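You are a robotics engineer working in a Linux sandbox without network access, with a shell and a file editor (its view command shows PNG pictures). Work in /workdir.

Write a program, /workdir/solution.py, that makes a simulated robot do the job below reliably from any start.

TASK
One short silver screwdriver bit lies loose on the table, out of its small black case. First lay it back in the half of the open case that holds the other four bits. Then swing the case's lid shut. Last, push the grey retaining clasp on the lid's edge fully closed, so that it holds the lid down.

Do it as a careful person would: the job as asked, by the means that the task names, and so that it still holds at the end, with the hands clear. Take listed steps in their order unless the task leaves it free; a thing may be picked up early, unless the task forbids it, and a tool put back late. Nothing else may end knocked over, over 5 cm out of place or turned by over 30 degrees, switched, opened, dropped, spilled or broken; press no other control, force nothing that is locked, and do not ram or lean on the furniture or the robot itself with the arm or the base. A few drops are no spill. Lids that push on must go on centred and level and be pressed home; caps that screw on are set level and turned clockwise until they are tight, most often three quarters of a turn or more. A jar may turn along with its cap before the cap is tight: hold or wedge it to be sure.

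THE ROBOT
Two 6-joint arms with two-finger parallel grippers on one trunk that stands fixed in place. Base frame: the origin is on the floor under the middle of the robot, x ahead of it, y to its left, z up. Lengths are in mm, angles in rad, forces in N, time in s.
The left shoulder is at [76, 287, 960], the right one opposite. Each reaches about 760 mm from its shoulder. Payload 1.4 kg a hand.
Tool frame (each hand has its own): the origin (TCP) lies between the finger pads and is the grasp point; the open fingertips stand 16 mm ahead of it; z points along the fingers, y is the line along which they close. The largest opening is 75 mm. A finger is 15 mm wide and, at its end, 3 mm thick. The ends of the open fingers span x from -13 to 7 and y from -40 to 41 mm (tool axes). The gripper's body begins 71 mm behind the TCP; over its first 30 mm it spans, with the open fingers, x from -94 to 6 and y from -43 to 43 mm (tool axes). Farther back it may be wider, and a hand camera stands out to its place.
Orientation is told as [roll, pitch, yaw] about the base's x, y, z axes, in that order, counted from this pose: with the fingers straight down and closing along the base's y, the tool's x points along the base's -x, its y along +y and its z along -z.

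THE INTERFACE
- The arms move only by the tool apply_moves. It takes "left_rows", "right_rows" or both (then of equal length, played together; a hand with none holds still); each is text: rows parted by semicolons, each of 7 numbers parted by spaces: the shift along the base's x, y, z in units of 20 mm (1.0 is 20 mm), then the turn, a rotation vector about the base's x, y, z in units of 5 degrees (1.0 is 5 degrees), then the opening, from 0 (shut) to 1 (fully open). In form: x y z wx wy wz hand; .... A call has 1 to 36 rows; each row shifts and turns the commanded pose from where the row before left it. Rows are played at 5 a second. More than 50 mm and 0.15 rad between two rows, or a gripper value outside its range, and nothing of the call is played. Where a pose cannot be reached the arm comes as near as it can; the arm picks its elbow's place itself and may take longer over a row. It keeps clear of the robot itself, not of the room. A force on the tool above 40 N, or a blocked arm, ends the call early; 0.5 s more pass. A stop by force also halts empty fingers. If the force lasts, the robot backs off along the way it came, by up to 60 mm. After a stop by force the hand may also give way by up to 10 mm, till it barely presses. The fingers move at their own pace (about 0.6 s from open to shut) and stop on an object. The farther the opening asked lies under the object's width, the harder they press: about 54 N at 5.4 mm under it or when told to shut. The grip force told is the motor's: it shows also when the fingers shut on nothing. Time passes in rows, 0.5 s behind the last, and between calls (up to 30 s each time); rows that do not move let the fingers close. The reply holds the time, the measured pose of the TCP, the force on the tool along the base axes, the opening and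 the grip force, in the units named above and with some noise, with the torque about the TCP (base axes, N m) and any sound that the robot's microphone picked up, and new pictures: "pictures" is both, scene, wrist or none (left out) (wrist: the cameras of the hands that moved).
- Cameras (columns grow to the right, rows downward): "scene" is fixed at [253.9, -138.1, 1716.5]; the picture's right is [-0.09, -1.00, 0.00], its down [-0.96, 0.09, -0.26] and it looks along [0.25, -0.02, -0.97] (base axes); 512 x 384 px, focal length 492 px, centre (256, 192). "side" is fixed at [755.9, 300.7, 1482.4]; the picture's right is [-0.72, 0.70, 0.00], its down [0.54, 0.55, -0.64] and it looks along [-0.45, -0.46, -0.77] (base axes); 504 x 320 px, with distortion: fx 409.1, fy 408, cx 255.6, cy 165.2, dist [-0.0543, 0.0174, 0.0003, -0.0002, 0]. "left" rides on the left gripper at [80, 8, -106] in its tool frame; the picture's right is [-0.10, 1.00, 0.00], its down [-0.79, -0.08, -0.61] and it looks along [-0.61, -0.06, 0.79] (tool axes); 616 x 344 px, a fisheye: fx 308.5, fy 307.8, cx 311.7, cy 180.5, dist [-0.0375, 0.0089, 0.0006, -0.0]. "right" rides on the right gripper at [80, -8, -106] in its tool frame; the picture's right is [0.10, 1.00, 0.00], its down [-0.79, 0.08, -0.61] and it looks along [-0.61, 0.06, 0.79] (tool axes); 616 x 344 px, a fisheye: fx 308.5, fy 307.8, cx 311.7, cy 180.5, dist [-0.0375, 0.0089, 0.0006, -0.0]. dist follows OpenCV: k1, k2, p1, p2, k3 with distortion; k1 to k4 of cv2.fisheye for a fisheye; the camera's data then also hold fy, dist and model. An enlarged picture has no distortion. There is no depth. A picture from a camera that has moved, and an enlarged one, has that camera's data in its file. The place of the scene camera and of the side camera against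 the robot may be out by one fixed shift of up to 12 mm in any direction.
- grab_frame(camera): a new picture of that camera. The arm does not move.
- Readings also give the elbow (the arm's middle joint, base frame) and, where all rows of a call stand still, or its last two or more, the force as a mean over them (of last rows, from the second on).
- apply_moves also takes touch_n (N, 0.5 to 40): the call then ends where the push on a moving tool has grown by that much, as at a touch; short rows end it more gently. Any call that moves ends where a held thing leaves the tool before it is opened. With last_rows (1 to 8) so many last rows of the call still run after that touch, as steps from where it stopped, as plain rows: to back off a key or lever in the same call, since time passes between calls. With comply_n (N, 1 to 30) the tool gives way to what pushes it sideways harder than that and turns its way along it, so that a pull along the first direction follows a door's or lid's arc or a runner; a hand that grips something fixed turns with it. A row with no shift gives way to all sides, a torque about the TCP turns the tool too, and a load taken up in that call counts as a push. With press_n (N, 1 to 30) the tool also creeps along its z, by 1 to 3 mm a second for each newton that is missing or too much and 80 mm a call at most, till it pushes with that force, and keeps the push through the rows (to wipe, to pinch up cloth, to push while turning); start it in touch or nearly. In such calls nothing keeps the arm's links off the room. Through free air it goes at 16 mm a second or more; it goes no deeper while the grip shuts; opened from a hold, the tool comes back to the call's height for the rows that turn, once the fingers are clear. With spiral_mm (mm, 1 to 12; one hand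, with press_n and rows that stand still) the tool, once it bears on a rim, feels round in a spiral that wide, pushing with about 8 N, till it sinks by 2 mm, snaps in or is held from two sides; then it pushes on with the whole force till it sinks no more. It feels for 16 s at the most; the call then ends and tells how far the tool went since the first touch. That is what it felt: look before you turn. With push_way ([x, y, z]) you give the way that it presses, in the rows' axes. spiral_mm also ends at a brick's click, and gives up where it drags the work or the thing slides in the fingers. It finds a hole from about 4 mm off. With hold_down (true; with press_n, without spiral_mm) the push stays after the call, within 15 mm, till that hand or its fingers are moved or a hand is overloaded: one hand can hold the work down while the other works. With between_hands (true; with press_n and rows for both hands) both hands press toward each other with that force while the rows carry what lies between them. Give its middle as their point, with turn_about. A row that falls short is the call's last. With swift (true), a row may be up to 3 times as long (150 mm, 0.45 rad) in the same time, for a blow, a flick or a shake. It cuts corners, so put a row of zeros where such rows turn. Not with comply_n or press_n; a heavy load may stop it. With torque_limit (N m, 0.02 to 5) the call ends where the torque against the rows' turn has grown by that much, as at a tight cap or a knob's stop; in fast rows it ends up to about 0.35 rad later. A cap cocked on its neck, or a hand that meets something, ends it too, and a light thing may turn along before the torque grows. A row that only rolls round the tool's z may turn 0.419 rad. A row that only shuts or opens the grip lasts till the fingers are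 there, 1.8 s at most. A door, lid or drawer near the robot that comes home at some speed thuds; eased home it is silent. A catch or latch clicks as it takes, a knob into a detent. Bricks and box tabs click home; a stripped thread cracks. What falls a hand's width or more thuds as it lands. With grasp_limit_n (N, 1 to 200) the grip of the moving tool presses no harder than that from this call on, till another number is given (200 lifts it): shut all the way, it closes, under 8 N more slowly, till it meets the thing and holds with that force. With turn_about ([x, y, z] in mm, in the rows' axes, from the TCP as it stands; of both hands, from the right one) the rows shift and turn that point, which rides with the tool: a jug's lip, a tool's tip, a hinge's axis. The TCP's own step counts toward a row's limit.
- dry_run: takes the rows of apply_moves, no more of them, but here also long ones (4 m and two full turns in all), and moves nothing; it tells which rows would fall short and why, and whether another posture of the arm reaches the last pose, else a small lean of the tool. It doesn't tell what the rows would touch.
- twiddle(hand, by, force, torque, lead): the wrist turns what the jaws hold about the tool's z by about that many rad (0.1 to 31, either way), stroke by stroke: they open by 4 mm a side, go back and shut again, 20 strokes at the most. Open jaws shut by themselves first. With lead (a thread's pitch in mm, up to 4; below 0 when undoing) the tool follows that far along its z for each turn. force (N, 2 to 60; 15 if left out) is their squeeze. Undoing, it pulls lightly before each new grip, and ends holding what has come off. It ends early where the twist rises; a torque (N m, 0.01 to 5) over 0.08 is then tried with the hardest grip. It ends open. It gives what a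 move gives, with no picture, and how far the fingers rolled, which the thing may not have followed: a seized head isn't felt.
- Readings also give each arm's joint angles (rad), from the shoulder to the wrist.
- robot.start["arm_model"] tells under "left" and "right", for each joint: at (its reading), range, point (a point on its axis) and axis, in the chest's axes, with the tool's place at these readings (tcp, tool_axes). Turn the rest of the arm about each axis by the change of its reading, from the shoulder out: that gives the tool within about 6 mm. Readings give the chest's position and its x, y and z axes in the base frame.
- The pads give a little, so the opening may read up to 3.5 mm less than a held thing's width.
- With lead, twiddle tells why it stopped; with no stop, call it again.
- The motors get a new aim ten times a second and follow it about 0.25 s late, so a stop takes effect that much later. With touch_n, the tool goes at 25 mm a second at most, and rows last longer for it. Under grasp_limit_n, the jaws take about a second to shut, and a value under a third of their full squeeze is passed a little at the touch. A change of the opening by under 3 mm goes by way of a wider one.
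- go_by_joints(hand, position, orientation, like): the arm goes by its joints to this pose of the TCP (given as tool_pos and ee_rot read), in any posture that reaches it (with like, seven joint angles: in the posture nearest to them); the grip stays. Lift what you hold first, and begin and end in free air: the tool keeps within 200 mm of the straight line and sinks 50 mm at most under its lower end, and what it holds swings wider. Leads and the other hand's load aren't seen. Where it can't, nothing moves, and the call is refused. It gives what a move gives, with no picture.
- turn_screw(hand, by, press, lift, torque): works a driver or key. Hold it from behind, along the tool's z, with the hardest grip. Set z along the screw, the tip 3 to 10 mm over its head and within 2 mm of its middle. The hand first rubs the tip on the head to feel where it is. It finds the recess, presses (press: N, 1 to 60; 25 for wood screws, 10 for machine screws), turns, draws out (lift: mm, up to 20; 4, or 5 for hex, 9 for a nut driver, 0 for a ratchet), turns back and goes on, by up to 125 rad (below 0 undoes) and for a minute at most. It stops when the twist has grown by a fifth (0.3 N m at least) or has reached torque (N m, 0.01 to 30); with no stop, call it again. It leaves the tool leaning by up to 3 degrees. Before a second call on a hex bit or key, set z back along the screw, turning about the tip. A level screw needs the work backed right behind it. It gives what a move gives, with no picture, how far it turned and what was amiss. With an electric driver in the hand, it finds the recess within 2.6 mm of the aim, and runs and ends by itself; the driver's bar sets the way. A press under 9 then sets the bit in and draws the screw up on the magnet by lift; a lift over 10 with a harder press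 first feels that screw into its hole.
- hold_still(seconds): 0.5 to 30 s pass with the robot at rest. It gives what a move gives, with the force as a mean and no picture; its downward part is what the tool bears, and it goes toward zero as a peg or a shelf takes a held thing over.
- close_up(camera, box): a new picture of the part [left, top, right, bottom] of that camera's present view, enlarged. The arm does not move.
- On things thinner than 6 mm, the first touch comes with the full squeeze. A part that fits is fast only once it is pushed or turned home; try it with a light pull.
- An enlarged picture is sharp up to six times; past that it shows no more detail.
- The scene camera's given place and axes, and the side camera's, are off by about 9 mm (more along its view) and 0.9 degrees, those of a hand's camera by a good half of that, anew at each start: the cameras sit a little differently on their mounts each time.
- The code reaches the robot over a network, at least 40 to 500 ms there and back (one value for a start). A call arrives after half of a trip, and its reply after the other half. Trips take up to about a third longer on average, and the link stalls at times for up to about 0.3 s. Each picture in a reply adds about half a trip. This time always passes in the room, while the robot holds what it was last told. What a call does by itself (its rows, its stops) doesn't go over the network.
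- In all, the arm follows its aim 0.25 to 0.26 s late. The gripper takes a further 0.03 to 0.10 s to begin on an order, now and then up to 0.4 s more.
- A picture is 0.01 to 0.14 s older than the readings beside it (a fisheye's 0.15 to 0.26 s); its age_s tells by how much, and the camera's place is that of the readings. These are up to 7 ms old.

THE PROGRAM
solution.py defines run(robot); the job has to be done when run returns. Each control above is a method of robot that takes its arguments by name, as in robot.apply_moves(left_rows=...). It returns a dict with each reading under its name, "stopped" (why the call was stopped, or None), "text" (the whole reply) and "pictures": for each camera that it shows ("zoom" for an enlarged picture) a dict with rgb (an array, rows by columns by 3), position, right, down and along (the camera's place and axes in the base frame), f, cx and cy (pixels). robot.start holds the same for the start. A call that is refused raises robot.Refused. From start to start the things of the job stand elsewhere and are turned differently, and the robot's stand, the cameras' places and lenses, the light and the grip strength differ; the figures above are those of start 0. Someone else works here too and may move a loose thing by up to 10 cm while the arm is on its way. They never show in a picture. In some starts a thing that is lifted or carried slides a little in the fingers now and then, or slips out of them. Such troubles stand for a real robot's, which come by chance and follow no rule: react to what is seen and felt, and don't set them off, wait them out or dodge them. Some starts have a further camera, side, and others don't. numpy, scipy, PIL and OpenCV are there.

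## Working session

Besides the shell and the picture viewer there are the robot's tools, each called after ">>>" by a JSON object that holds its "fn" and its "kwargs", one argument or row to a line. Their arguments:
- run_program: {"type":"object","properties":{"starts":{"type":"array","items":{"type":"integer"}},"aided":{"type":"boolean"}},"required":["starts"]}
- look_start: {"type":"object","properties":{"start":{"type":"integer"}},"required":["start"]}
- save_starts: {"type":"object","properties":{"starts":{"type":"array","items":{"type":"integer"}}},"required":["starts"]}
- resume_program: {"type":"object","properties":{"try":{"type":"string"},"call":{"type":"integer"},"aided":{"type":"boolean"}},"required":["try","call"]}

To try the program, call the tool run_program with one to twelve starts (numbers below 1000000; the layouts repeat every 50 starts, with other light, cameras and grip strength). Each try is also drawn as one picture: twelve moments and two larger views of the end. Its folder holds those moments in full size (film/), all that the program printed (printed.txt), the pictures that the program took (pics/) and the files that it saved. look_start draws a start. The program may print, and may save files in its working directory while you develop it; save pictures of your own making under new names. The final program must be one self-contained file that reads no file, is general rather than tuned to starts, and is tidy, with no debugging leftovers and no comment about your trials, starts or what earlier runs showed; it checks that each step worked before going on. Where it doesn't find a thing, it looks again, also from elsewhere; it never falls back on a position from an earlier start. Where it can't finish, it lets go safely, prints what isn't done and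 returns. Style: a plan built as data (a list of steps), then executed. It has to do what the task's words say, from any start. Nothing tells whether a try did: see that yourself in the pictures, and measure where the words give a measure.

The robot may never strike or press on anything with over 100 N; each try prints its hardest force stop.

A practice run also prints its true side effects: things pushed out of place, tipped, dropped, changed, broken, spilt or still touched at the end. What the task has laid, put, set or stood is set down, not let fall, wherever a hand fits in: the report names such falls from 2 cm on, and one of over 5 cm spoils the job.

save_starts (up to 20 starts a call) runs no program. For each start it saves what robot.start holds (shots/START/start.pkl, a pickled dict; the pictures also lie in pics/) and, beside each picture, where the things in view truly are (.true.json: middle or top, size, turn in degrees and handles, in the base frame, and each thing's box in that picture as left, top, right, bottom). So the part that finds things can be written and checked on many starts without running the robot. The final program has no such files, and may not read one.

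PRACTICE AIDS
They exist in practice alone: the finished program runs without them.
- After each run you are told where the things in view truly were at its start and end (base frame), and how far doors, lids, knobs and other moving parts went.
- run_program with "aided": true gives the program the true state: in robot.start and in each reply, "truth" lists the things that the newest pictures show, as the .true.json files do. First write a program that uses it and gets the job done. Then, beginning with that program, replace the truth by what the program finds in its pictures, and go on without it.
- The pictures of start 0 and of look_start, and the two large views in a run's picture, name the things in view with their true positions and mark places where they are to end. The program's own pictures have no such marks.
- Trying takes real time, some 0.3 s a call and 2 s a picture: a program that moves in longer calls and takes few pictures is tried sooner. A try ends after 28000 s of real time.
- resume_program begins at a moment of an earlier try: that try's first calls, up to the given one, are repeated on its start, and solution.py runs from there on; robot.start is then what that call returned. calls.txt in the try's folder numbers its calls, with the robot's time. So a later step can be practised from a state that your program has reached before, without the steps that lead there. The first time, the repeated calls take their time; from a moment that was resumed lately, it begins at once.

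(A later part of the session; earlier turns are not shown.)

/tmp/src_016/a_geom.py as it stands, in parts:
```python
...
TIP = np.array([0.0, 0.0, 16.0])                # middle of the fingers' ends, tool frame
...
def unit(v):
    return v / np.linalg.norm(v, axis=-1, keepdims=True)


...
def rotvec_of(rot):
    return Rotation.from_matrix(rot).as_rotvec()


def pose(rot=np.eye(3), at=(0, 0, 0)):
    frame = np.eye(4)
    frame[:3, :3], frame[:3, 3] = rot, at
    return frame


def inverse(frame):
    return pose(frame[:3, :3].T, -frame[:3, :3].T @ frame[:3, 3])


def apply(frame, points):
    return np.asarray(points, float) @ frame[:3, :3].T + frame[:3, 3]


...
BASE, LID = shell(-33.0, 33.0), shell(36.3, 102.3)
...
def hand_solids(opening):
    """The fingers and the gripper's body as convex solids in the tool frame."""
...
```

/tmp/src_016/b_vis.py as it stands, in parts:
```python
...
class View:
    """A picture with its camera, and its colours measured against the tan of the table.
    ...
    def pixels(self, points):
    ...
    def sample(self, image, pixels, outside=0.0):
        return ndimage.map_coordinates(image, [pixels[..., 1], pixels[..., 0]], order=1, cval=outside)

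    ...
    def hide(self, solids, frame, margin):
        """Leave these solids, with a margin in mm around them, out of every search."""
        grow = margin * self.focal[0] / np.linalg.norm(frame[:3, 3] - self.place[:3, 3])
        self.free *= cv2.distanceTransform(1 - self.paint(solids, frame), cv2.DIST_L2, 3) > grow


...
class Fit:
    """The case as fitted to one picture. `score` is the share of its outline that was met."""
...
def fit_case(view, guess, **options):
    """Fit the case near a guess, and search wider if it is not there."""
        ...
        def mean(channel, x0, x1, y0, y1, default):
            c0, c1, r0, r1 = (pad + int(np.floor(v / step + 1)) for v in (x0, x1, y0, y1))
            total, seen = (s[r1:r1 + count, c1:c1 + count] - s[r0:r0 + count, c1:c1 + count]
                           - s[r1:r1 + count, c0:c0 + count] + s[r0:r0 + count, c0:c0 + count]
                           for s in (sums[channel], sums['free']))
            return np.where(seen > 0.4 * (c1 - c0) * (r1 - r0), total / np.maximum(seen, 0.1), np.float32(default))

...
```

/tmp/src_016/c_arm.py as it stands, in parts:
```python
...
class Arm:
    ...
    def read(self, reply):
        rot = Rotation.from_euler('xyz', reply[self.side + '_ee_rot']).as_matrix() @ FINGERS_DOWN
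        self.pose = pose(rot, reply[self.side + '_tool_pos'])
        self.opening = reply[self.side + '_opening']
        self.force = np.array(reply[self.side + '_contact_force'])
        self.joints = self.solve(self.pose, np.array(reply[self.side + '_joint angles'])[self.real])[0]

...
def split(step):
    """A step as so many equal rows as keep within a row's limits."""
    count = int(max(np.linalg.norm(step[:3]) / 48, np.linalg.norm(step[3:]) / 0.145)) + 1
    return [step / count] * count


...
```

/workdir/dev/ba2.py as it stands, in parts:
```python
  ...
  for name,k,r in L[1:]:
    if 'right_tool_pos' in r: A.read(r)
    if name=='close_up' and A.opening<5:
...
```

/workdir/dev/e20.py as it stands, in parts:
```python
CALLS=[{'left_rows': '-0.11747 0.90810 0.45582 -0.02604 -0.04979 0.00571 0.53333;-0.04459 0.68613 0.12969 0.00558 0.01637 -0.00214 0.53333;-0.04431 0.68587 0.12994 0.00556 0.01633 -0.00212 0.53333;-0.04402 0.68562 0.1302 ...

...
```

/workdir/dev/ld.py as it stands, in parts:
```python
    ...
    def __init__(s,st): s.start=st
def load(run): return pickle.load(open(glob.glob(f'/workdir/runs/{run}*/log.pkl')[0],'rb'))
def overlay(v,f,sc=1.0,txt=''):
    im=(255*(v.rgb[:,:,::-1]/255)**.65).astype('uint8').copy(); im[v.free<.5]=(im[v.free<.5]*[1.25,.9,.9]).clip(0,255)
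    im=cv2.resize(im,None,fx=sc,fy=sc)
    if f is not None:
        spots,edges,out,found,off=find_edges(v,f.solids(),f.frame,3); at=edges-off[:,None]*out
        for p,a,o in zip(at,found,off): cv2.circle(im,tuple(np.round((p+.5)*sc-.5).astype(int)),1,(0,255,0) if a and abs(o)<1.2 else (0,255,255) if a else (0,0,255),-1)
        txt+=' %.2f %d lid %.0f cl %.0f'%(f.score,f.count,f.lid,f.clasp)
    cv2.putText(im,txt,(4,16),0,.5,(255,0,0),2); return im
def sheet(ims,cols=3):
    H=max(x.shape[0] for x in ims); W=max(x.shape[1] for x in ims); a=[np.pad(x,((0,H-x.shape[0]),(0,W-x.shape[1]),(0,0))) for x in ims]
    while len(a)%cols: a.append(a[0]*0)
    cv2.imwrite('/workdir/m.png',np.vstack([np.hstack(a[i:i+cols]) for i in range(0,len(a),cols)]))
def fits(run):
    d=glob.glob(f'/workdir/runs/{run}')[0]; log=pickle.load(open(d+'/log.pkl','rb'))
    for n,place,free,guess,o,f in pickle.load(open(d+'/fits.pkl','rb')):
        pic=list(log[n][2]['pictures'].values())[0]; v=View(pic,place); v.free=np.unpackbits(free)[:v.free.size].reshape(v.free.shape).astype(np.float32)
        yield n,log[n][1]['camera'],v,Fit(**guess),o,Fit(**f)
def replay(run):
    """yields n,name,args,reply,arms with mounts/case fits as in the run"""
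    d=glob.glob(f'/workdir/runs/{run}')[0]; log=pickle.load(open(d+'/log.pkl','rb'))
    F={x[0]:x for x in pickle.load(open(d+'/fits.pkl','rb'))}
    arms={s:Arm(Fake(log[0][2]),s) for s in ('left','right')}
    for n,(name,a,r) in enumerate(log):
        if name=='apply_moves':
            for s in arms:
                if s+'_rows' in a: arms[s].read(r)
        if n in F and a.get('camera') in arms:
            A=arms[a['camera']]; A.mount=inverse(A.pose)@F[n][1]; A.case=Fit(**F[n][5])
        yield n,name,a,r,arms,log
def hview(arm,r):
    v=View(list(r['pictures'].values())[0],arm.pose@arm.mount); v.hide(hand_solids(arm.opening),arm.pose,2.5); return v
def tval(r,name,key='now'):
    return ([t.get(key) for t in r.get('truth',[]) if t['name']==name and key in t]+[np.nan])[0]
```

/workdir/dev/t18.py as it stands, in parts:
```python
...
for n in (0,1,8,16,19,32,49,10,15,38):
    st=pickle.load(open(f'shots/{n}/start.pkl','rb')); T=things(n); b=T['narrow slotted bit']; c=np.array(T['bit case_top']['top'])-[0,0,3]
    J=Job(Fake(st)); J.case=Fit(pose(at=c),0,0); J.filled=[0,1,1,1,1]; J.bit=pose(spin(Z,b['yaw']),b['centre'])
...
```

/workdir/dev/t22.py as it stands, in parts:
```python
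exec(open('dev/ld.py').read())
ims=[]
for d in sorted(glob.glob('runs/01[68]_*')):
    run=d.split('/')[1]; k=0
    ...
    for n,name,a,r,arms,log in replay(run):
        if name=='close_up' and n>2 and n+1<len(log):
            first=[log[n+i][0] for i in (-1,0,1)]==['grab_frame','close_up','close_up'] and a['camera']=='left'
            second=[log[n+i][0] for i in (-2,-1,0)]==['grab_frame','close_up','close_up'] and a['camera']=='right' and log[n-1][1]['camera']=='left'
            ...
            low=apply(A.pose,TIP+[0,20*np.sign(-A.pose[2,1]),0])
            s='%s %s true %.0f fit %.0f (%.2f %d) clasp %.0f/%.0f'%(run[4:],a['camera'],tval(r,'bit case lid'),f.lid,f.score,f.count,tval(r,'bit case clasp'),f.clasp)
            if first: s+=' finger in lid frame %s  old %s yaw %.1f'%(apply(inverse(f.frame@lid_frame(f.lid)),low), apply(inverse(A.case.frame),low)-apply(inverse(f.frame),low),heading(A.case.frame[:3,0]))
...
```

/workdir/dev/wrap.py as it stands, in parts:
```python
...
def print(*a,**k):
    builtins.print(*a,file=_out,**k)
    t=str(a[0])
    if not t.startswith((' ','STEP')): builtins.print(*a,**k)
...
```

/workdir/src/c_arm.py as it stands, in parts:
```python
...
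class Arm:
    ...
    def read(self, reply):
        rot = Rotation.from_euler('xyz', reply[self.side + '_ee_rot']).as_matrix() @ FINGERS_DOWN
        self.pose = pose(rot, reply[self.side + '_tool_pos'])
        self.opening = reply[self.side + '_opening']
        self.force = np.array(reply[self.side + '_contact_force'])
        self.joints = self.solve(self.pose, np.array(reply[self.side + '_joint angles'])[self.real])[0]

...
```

```bash
cd /workdir && python3 - <<'E'
exec(open('dev/ld.py').read())
ims=[]
for n,name,a,r,arms,log in replay('018_start113'):
    if name=='close_up' and a['camera']=='right' and 12<n<32:
        v=hview(arms['right'],r); ims.append(overlay(v,None,.7,str(n)+' '+str(a['box'])))
sheet(ims[:6],3)
for d in sorted(glob.glob('runs/01[68]_*')):
    log=pickle.load(open(d+'/log.pkl','rb'))
    for n,(name,a,r) in enumerate(log):
        if name=='apply_moves' and len(a.get('right_rows','').split(';'))==32 and a['right_rows'].endswith(' 0.00000'):
            print(d,[(tval(log[n+i][2],'bit case lid'),tval(log[n+i][2],'bit case clasp'),'thud' in log[n+i][2]['text']) for i in (-1,0,1)], r['right_tool_pos'][2])
E
```

```text
runs/016_start1 [(163.0, 1.7, False), (180.0, 0.5, False), (180.0, 0.5, False)] 818.4
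runs/016_start19 [(163.0, 2.3, False), (179.5, -0.0, False), (180.0, 0.0, False)] 819.9
runs/016_start32 [(169.0, -0.0, False), (180.0, 0.0, True), (180.0, 0.0, False)] 806.3
runs/016_start49 [(160.0, 3.1, False), (180.0, 1.9, True), (180.0, 1.9, False)] 812.5
runs/016_start8 [(64.2, 9.5, False), (64.0, 9.7, False), (64.0, 9.7, False)] 811.3
runs/016_start8 [(158.9, 17.9, False), (177.6, 17.3, False), (180.0, 11.8, True)] 813.7
runs/018_start102 [(111.9, 8.3, False), (112.3, 8.3, False), (112.3, 8.3, False)] 827.6
runs/018_start103 [(160.2, -0.0, False), (180.0, 0.0, True), (180.0, 0.0, False)] 816.5
runs/018_start105 [(158.4, -0.0, False), (180.0, 0.0, True), (180.0, 0.0, False)] 812.0
runs/018_start109 [(65.8, 6.2, False), (65.3, 6.4, False), (65.2, 6.5, False)] 823.3
runs/018_start109 [(-0.0, 27.6, False), (-0.0, 27.6, False), (-0.0, 27.6, False)] 825.3
runs/018_start109 [(-0.0, 50.6, False), (-0.0, 50.6, False), (-0.0, 50.6, False)] 820.2
runs/018_start109 [(-0.0, 90.0, False), (-0.0, 90.0, False), (0.0, 90.0, False)] 830.7
runs/018_start110 [(163.8, 3.2, False), (180.0, 2.4, True), (180.0, 2.4, False)] 808.7
runs/018_start111 [(-0.0, 0.0, False), (-0.0, 0.0, False), (-0.0, 0.0, False)] 831.7
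runs/018_start111 [(-0.0, -0.0, False), (-0.0, -0.0, False), (-0.0, -0.0, False)] 831.5
runs/018_start111 [(-0.0, 0.1, False), (-0.0, 0.1, False), (-0.0, 0.1, False)] 830.9
runs/018_start111 [(-0.0, 0.3, False), (-0.0, 0.3, False), (-0.0, 0.3, False)] 836.2
runs/018_start112 [(159.8, 4.4, False), (179.5, 3.5, True), (180.0, 3.0, False)] 812.4
runs/018_start114 [(165.6, -0.0, False), (180.0, 0.0, True), (180.0, 0.0, False)] 813.2
runs/018_start115 [(65.0, 2.3, False), (64.8, 2.5, False), (64.8, 2.5, False)] 820.1
runs/018_start115 [(64.7, 9.7, False), (64.5, 9.9, False), (64.5, 9.9, False)] 819.0
runs/018_start115 [(158.1, 25.0, False), (176.0, 25.0, False), (180.0, 22.6, False)] 819.4
```

View /workdir/m.png

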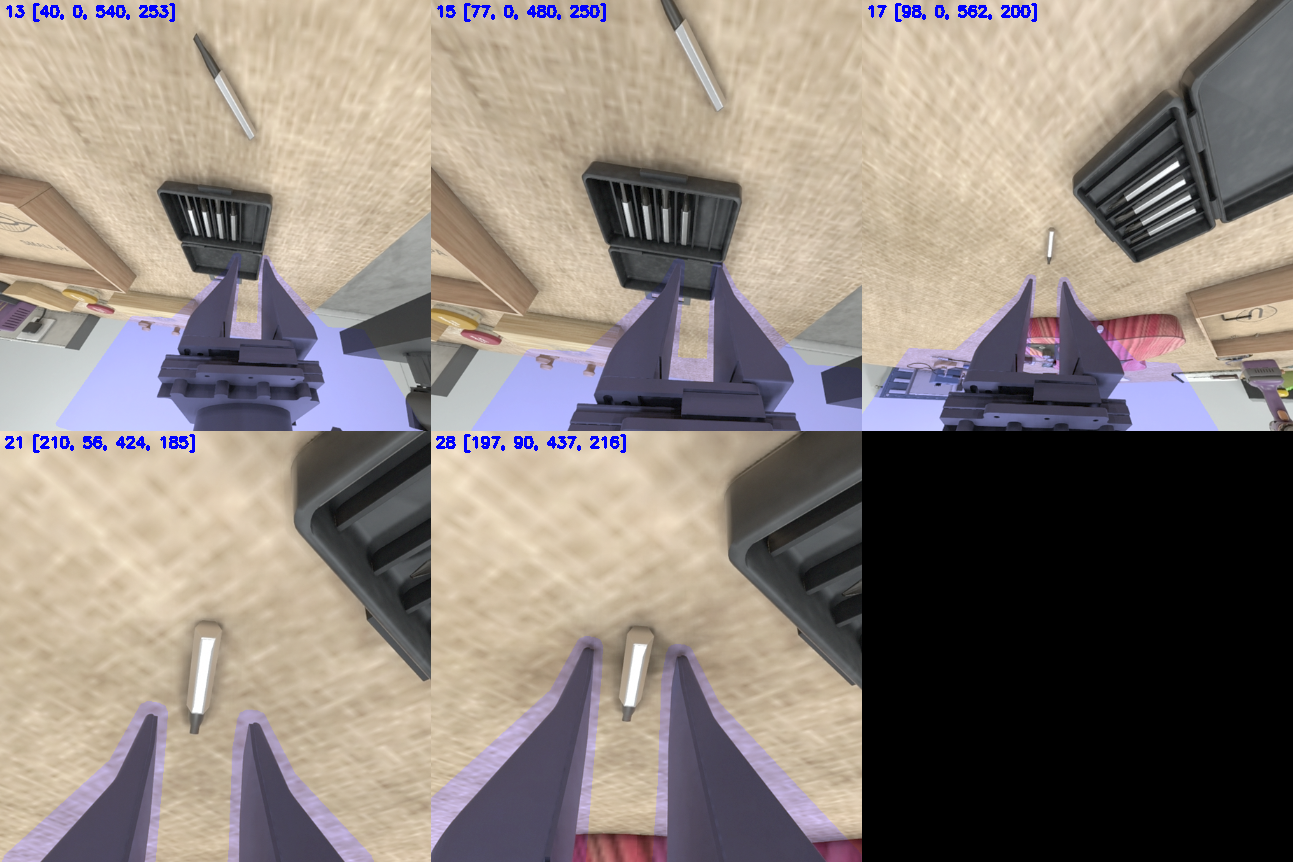

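```bash
cd /workdir && cat > dev/t23.py <<'E'
exec(open('dev/ld.py').read())
RA=[];RB=[]
for d in sorted(glob.glob('runs/01[68]_*')):
    run=d.split('/')[1]; k=0
    if run.endswith(('111','113')): continue
    for n,name,a,r,arms,log in replay(run):
        A=arms['left']
        low=apply(A.pose,TIP+[0,20*np.sign(-A.pose[2,1]),0])
        if name=='close_up' and n>2 and n+1<len(log) and a['camera']=='left':
            if [log[n+i][0] for i in (-1,0,1)]!=['grab_frame','close_up','close_up']:
                p0=low; y0=tval(r,'bit case','top'); continue
            O=arms['right']; v=hview(A,r)
            v.hide(hand_solids(O.opening), A.case.frame @ inverse(O.case.frame) @ O.pose, 6)
            k+=1
            if k>2: break
            if k==1: continue
            f=max((fit_case(v,Fit(A.case.frame,l,A.case.clasp),free_lid=True,free_clasp=True) for l in ((112,124,136))),key=lambda f:f.score)
            dt=apply(inverse(f.frame),low)-apply(inverse(A.case.frame),p0)
            D=low-p0; RA.append(A.case.frame[:3,:3].T@D-dt); RB.append(D-dt)
            print(run,dt,RA[-1],RB[-1],np.degrees(rotvec_of(A.case.frame[:3,:3])))
RA=np.array(RA);RB=np.array(RB)
for w in (0,.25,.5,.75,1): R=w*RA+(1-w)*RB; print(w,R.mean(0),R.std(0))
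E
python3 dev/t23.py
```

```text
016_start1 [  -9.2 -131.4   77.8] [ 8.6 -2.7  0.7] [ 1.1 -3.  -0.2] [ 0.3 -2.2 -1.9]
016_start19 [   3.1 -132.4   76.5] [-2.6 -2.7  1.4] [ 3.5 -3.7 -0.7] [0.8 2.8 1. ]
016_start32 [   4.2 -130.7   85.2] [-3.8 -3.8 -6.7] [-3.  -0.9 -2. ] [-2.   2.4 -1.1]
016_start49 [   6.  -127.1   81.6] [-6.3 -7.9 -4.9] [-1.3 -5.5 -1.1] [-1.7  2.   1. ]
016_start8 [  11.9 -127.5   75.9] [-8.6 -5.7  2.6] [ 1.9 -6.   0.9] [0.5 3.6 2.4]
018_start102 [   7.6 -128.7   87.6] [-6.3 -6.6 -7.5] [ 0.8 -3.8 -3.4] [-1.9  4.1  0.6]
018_start103 [  -2.1 -129.7   74.9] [ 0.4 -2.5 -0.1] [ 1.  -2.9 -0.8] [ 0.3  1.3 -0.4]
018_start105 [   0.9 -129.    82.2] [ 1.1 -6.9 -1.7] [-0.2 -4.5  2.3] [-1.6 -1.5  0.3]
018_start109 [ -15.9 -132.1   72.5] [17.2 -4.4  9.3] [ 1.2 -7.7  2.2] [ 2.7 -5.1 -3.7]
018_start110 [  -0.2 -132.6   75.2] [ 2.1 -2.4  4.1] [ 4.5 -4.9 -0.4] [1.9 1.3 0.3]
018_start112 [   3.5 -133.1   75.7] [ 0.  -3.1  3.1] [ 4.5 -5.5 -1.6] [ 1.8  3.9 -0.3]
018_start114 [  -0.3 -128.6   74. ] [ 1.2 -4.1  1.1] [ 1.6 -4.2  0.9] [ 0.1 -1.2  0.8]
018_start115 [  -4.4 -129.9   75.1] [ 4.4 -5.6  6. ] [-1.8 -6.2  4.8] [ 0.5 -2.3 -1.3]
0 [ 1.1 -4.5  0.1] [2.2 1.7 2.1]
0.25 [ 1.  -4.5  0.2] [2.4 1.5 2.5]
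0.5 [ 0.8 -4.5  0.3] [3.6 1.4 3.1]
0.75 [ 0.7 -4.5  0.5] [5.  1.5 3.9]
1 [ 0.6 -4.5  0.6] [6.6 1.8 4.7]
```

```bash
cd /workdir && cat > dev/t24.py <<'E'
exec(open('dev/ld.py').read())
ims=[]
for d in sorted(glob.glob('runs/'+sys.argv[1]+'*')):
    log=pickle.load(open(d+'/log.pkl','rb')); got=[]
    for n,(name,a,r) in enumerate(log):
        if name=='close_up' and a['camera'] in('right','left'):
            last=[x for x in log[:n] if a['camera']+'_opening' in x[2]][-1][2]; b=a['box']
            if 2<last[a['camera']+'_opening']<9 and b[2]-b[0]<200:
                im=r['pictures']['zoom']['rgb']; im=(255*(im[90:560,180:400,::-1]/255)**.65).astype('uint8').copy()
                cv2.putText(im,f'{d[14:]} {n} {last[a["camera"]+"_opening"]}',(4,16),0,.6,(255,0,0),2)
                got.append(cv2.resize(im,None,fx=.7,fy=.7))
    if got: ims+=[got[0],got[-1]]
sheet(ims,10)
E
python3 dev/t24.py 018; grep -h slots runs/01[4568]*/dbg.txt | sort | uniq | awk '{print $2,$3,$8}' | tr '\n' ';'; echo; grep -B12 -A3 "did not meet" runs/018_start110/dbg.txt
```

```text
0.34 0.94 0.34;0.34 0.95 0.34;0.35 0.87 0.39;0.35 0.94 0.36;0.35 0.96 0.36;0.35 0.96 0.37;0.36 0.95 0.41;0.36 0.96 0.37;0.36 0.96 0.37;0.36 0.96 0.38;0.36 1.01 0.38;0.36 1.14 0.42;0.36 1.14 0.42;0.37 0.99 0.40;0.37 1.01 0.38;0.37 1.01 0.38;0.38 1.08 0.37;0.39 1.08 0.37;0.40 0.90 0.36;0.40 0.90 0.36;0.41 0.99 0.42;0.42 1.01 0.40;0.42 1.09 0.36;0.63 0.97 0.38;0.66 0.97 0.39;0.72 0.98 0.39;0.85 0.90 0.36;0.85 1.03 0.38;0.87 0.98 0.38;0.87 1.01 0.38;0.89 0.83 0.39;0.89 1.01 0.39;0.90 0.94 0.36;0.90 0.96 0.37;0.92 0.88 0.34;0.93 0.89 0.34;0.93 0.91 0.34;0.93 0.95 0.37;0.93 1.00 0.39;0.96 0.95 0.41;0.98 1.03 0.40;0.99 1.00 0.42;1.00 1.02 0.41;1.01 0.99 0.42;1.04 1.10 0.36;1.05 1.00 0.39;1.05 1.03 0.40;1.11 1.14 0.41;
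    touch [ 319.7 -139.5  755. ] [-4.7 -1.5  7.8]
  hand sees bit 0.33 [31.9 18.5 12.1] -101.0
  at bit -33.262711438644104 15.715788292170373 4.691904851181055
    touch [ 295.9 -166.7  758.6] [0.  0.2 1.6]
    touch [ 299.7 -163.5  749.9] [-0.8 -1.4  1.4]
    touch [ 296.3 -166.8  741.2] [0.4 1.2 1.2]
    touch [ 299.3 -164.3  732.6] [-2.4 -2.2  1.7]
    touch [ 300.2 -163.4  729.5] [-1.7 -0.5  9.2]
    touch [ 294.  -166.5  720.2] [-1.2 -0.6  1.2]
    touch [ 296.9 -164.8  711.8] [-2.7 -1.   2.6]
    touch [ 297.1 -164.8  704.9] [-1.7 -1.1  2.6]
    touch [ 296.6 -164.7  697.4] [-1.7 -2.2  2.9]
lay the bit in the case: the fingers did not meet the table
  case scene [0.63, 0.29]
  fit 1.00 252 lid 0 clasp -0 [563.9 -56.7 812.2] yaw 0
  slots 0.40 0.90 0.93 0.97 0.94 | 0.36
```

View /workdir/m.png

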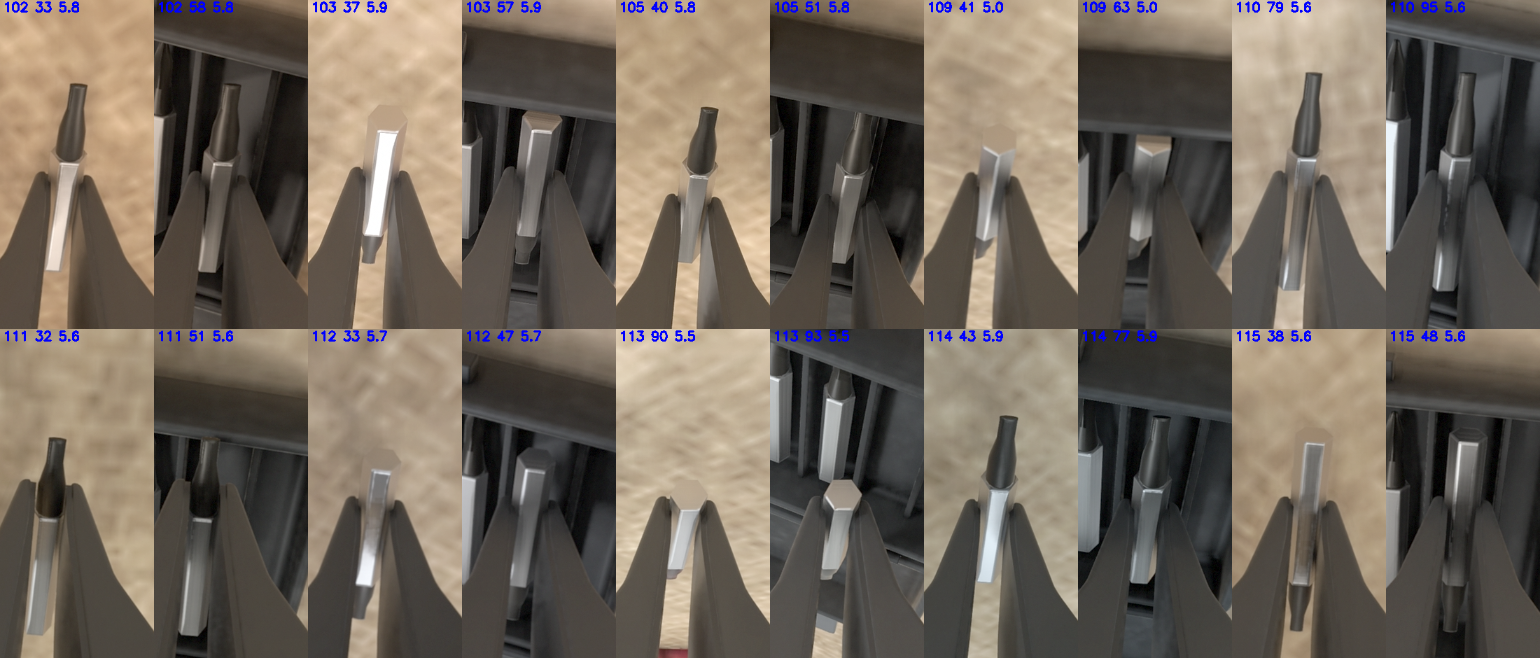

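```bash
cd /workdir && sed -n 8,45p runs/018_start110/dbg.txt; python3 - <<'E'
exec(open('dev/ld.py').read())
ims=[]
for n,name,a,r,arms,log in replay('018_start110'):
    if name=='close_up' and a['camera']=='right' and 12<n<52:
        v=hview(arms['right'],r); ims.append(overlay(v,None,.6,str(n)+' '+str(tval(r,'narrow slotted bit','middle'))))
sheet(ims[:8],4)
E
```

```text
STEP lay the bit in the case
  bit scene 0.66 [ 416.9 -127.   803.2] -109.99999999999999
  plan right 10 0 -10 90
  right sees 1.00 155 lid 0 clasp -0 tip [-16.8  -2.   56.8] tilt [-1.   1.2  1.7]
  right sees 0.97 143 lid 0 clasp -0 tip [-30.2  -3.7  47.4] tilt [-1.   1.2  1.8]
  hand finds bit 0.96
  hand sees bit 0.69 [15.8 14.  68.4] -110.0
  plan right 0 0 -15 90
  hand sees bit 0.53 [36.7 44.8 36.9] -98.0
    touch [ 350.1 -137.2  814.9] [-0.8 -0.4  1.8]
    touch [ 349.8 -136.2  805. ] [-0.1 -0.7  1.4]
    touch [ 349.5 -136.7  800.4] [-0.6  0.1  5.1]
    touch [ 350.1 -137.8  800.1] [0.2 1.1 8.8]
  hand sees bit 0.49 [-25.7   8.5  11.2] -87.5
  at bit 26.881990349787287 3.6303302346211694 -10.62305082352196
    touch [ 343.9 -107.1  802.3] [1.  0.5 1.5]
    touch [ 344.8 -108.1  800.4] [1.4 3.1 6.6]
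    touch [ 344.9 -108.   800.3] [-2.6 -0.4  7.7]
  hand sees bit 0.34 [33.  19.3 11.3] -96.5
  at bit -35.48138047760864 14.252075426413228 8.51741162049254
    touch [ 325.7 -138.4  802.5] [-0.9 -0.4  1.7]
    touch [ 325.5 -137.2  792.6] [ 1.2 -0.1  2.5]
    touch [ 324.4 -139.9  781. ] [3.3 1.8 0.7]
    touch [ 325.7 -137.6  771. ] [-0.5  0.5  1.9]
    touch [ 326.5 -137.6  765.6] [-3.7 -2.4  4.5]
    touch [ 322.6 -139.8  759. ] [-6.5 -1.7  8.2]
    touch [ 320.6 -139.8  755.5] [-3.8 -1.3  7.3]
    touch [ 319.7 -139.5  755. ] [-4.7 -1.5  7.8]
  hand sees bit 0.33 [31.9 18.5 12.1] -101.0
  at bit -33.262711438644104 15.715788292170373 4.691904851181055
    touch [ 295.9 -166.7  758.6] [0.  0.2 1.6]
    touch [ 299.7 -163.5  749.9] [-0.8 -1.4  1.4]
    touch [ 296.3 -166.8  741.2] [0.4 1.2 1.2]
    touch [ 299.3 -164.3  732.6] [-2.4 -2.2  1.7]
    touch [ 300.2 -163.4  729.5] [-1.7 -0.5  9.2]
    touch [ 294.  -166.5  720.2] [-1.2 -0.6  1.2]
    touch [ 296.9 -164.8  711.8] [-2.7 -1.   2.6]
    touch [ 297.1 -164.8  704.9] [-1.7 -1.1  2.6]
```

View /workdir/m.png

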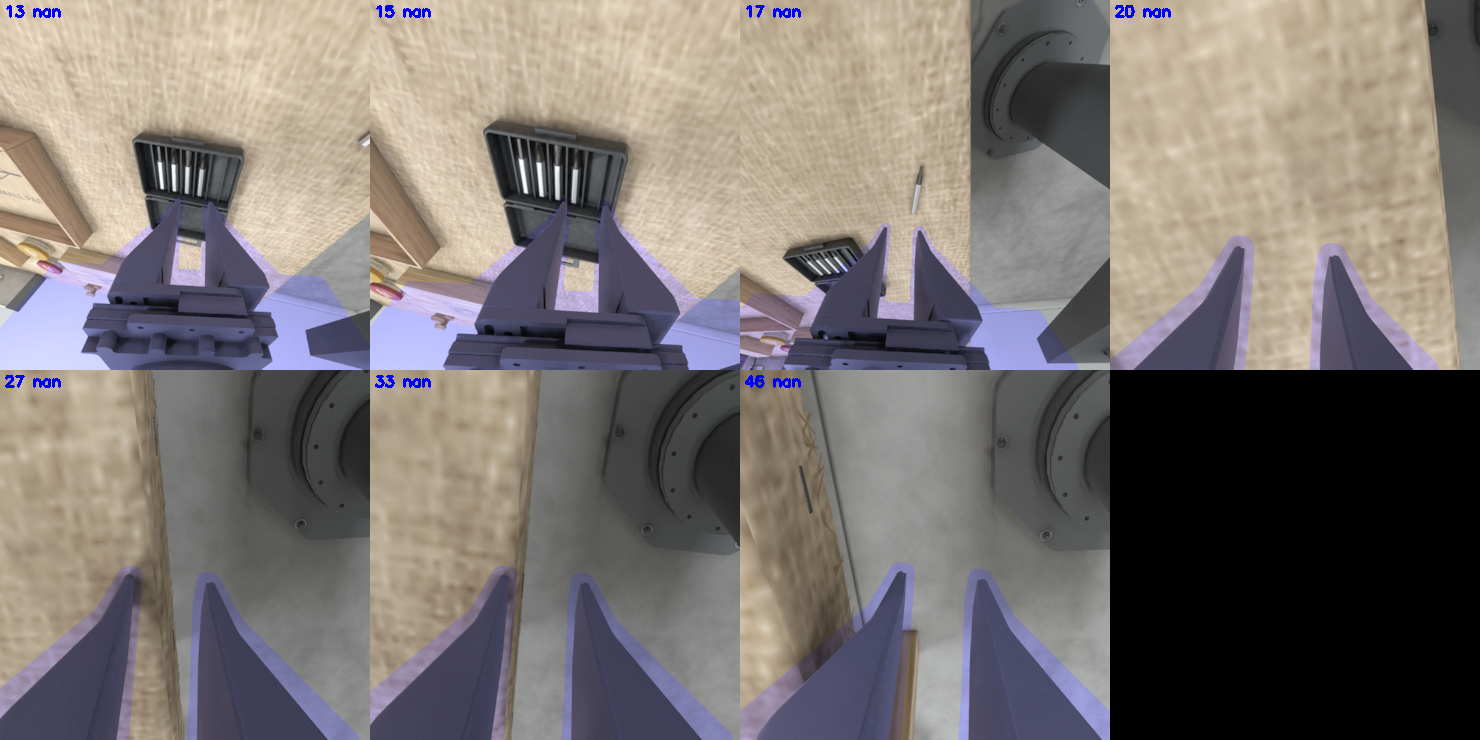

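```bash
cd /workdir
cat > dev/t25.py <<'E'
exec(open('dev/ld.py').read())
import re,matplotlib; matplotlib.use('Agg'); import matplotlib.pyplot as plt
data=[]
for d in sorted(glob.glob('runs/01[68]_*')):
    run=d.split('/')[1]; axis=None
    for n,name,a,r,arms,log in replay(run):
        A=arms['right']
        if name=='apply_moves' and 'right_rows' in a:
            if 2<A.opening<9 and axis is None:
                h=unit(A.pose[:3,0]*[1,1,0]); axis=A.pose[:3,:3].T@h; up=unit(np.cross(axis,[0,1,0])); up*=-np.sign(up[2])
            if A.opening>9: axis=None
        if name=='close_up' and a['camera']=='right' and axis is not None and a['box'][2]-a['box'][0]<200:
            v=View(r['pictures']['zoom'],A.mount)
            pitch=np.degrees(np.arcsin(abs(axis[2])))
            held=pose(np.c_[axis,np.cross(up,axis),up],TIP+up*(3.2-5*np.sin(np.radians(pitch))))
            data.append((run,n,v,held))
pickle.dump([(a,b,v.rgb,v.place,v.focal,v.centre,v.pale,v.light,v.warm,h) for a,b,v,h in data],open('/tmp/held.pkl','wb'))
ims=[]
for run,n,v,held in data:
    s=np.arange(-45,45.1,.25); t=np.arange(-6,6.1,.25)
    P=np.dstack([*np.meshgrid(s,t),np.full((len(t),len(s)),3.0)])
    px=v.pixels(apply(held,P)); im=np.dstack([v.sample(v.rgb[...,c],px) for c in (2,1,0)])
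    sil=v.sample(v.pale.clip(0,1)*v.light,px)
    im=np.vstack([255*(im/255)**.65,np.repeat((sil*220).clip(0,255)[...,None],3,2)]).astype('uint8').copy()
    cv2.putText(im,run[9:]+' '+str(n),(2,12),0,.4,(255,0,0),1); ims.append(np.pad(im,((0,3),(0,3),(0,0))))
sheet(ims,3)
E
python3 dev/t25.py
```

```text
Traceback (most recent call last):
  File "/workdir/dev/t25.py", line 2, in <module>
    import re,matplotlib; matplotlib.use('Agg'); import matplotlib.pyplot as plt
    ^^^^^^^^^^^^^^^^^^^^
ModuleNotFoundError: No module named 'matplotlib'
```

View /workdir/m.png

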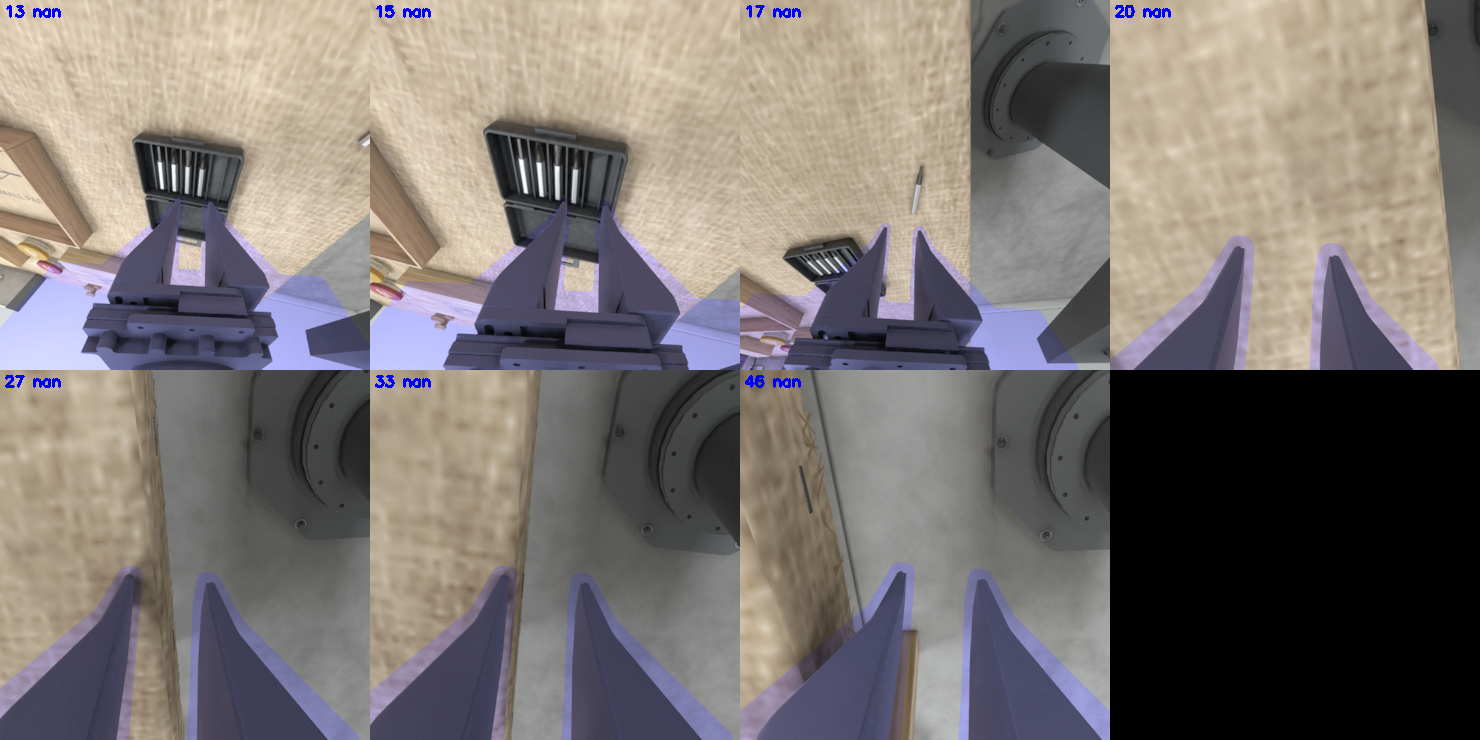

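```bash
cd /workdir && sed -i '2d' dev/t25.py && python3 dev/t25.py
```

```text
(no output)
```

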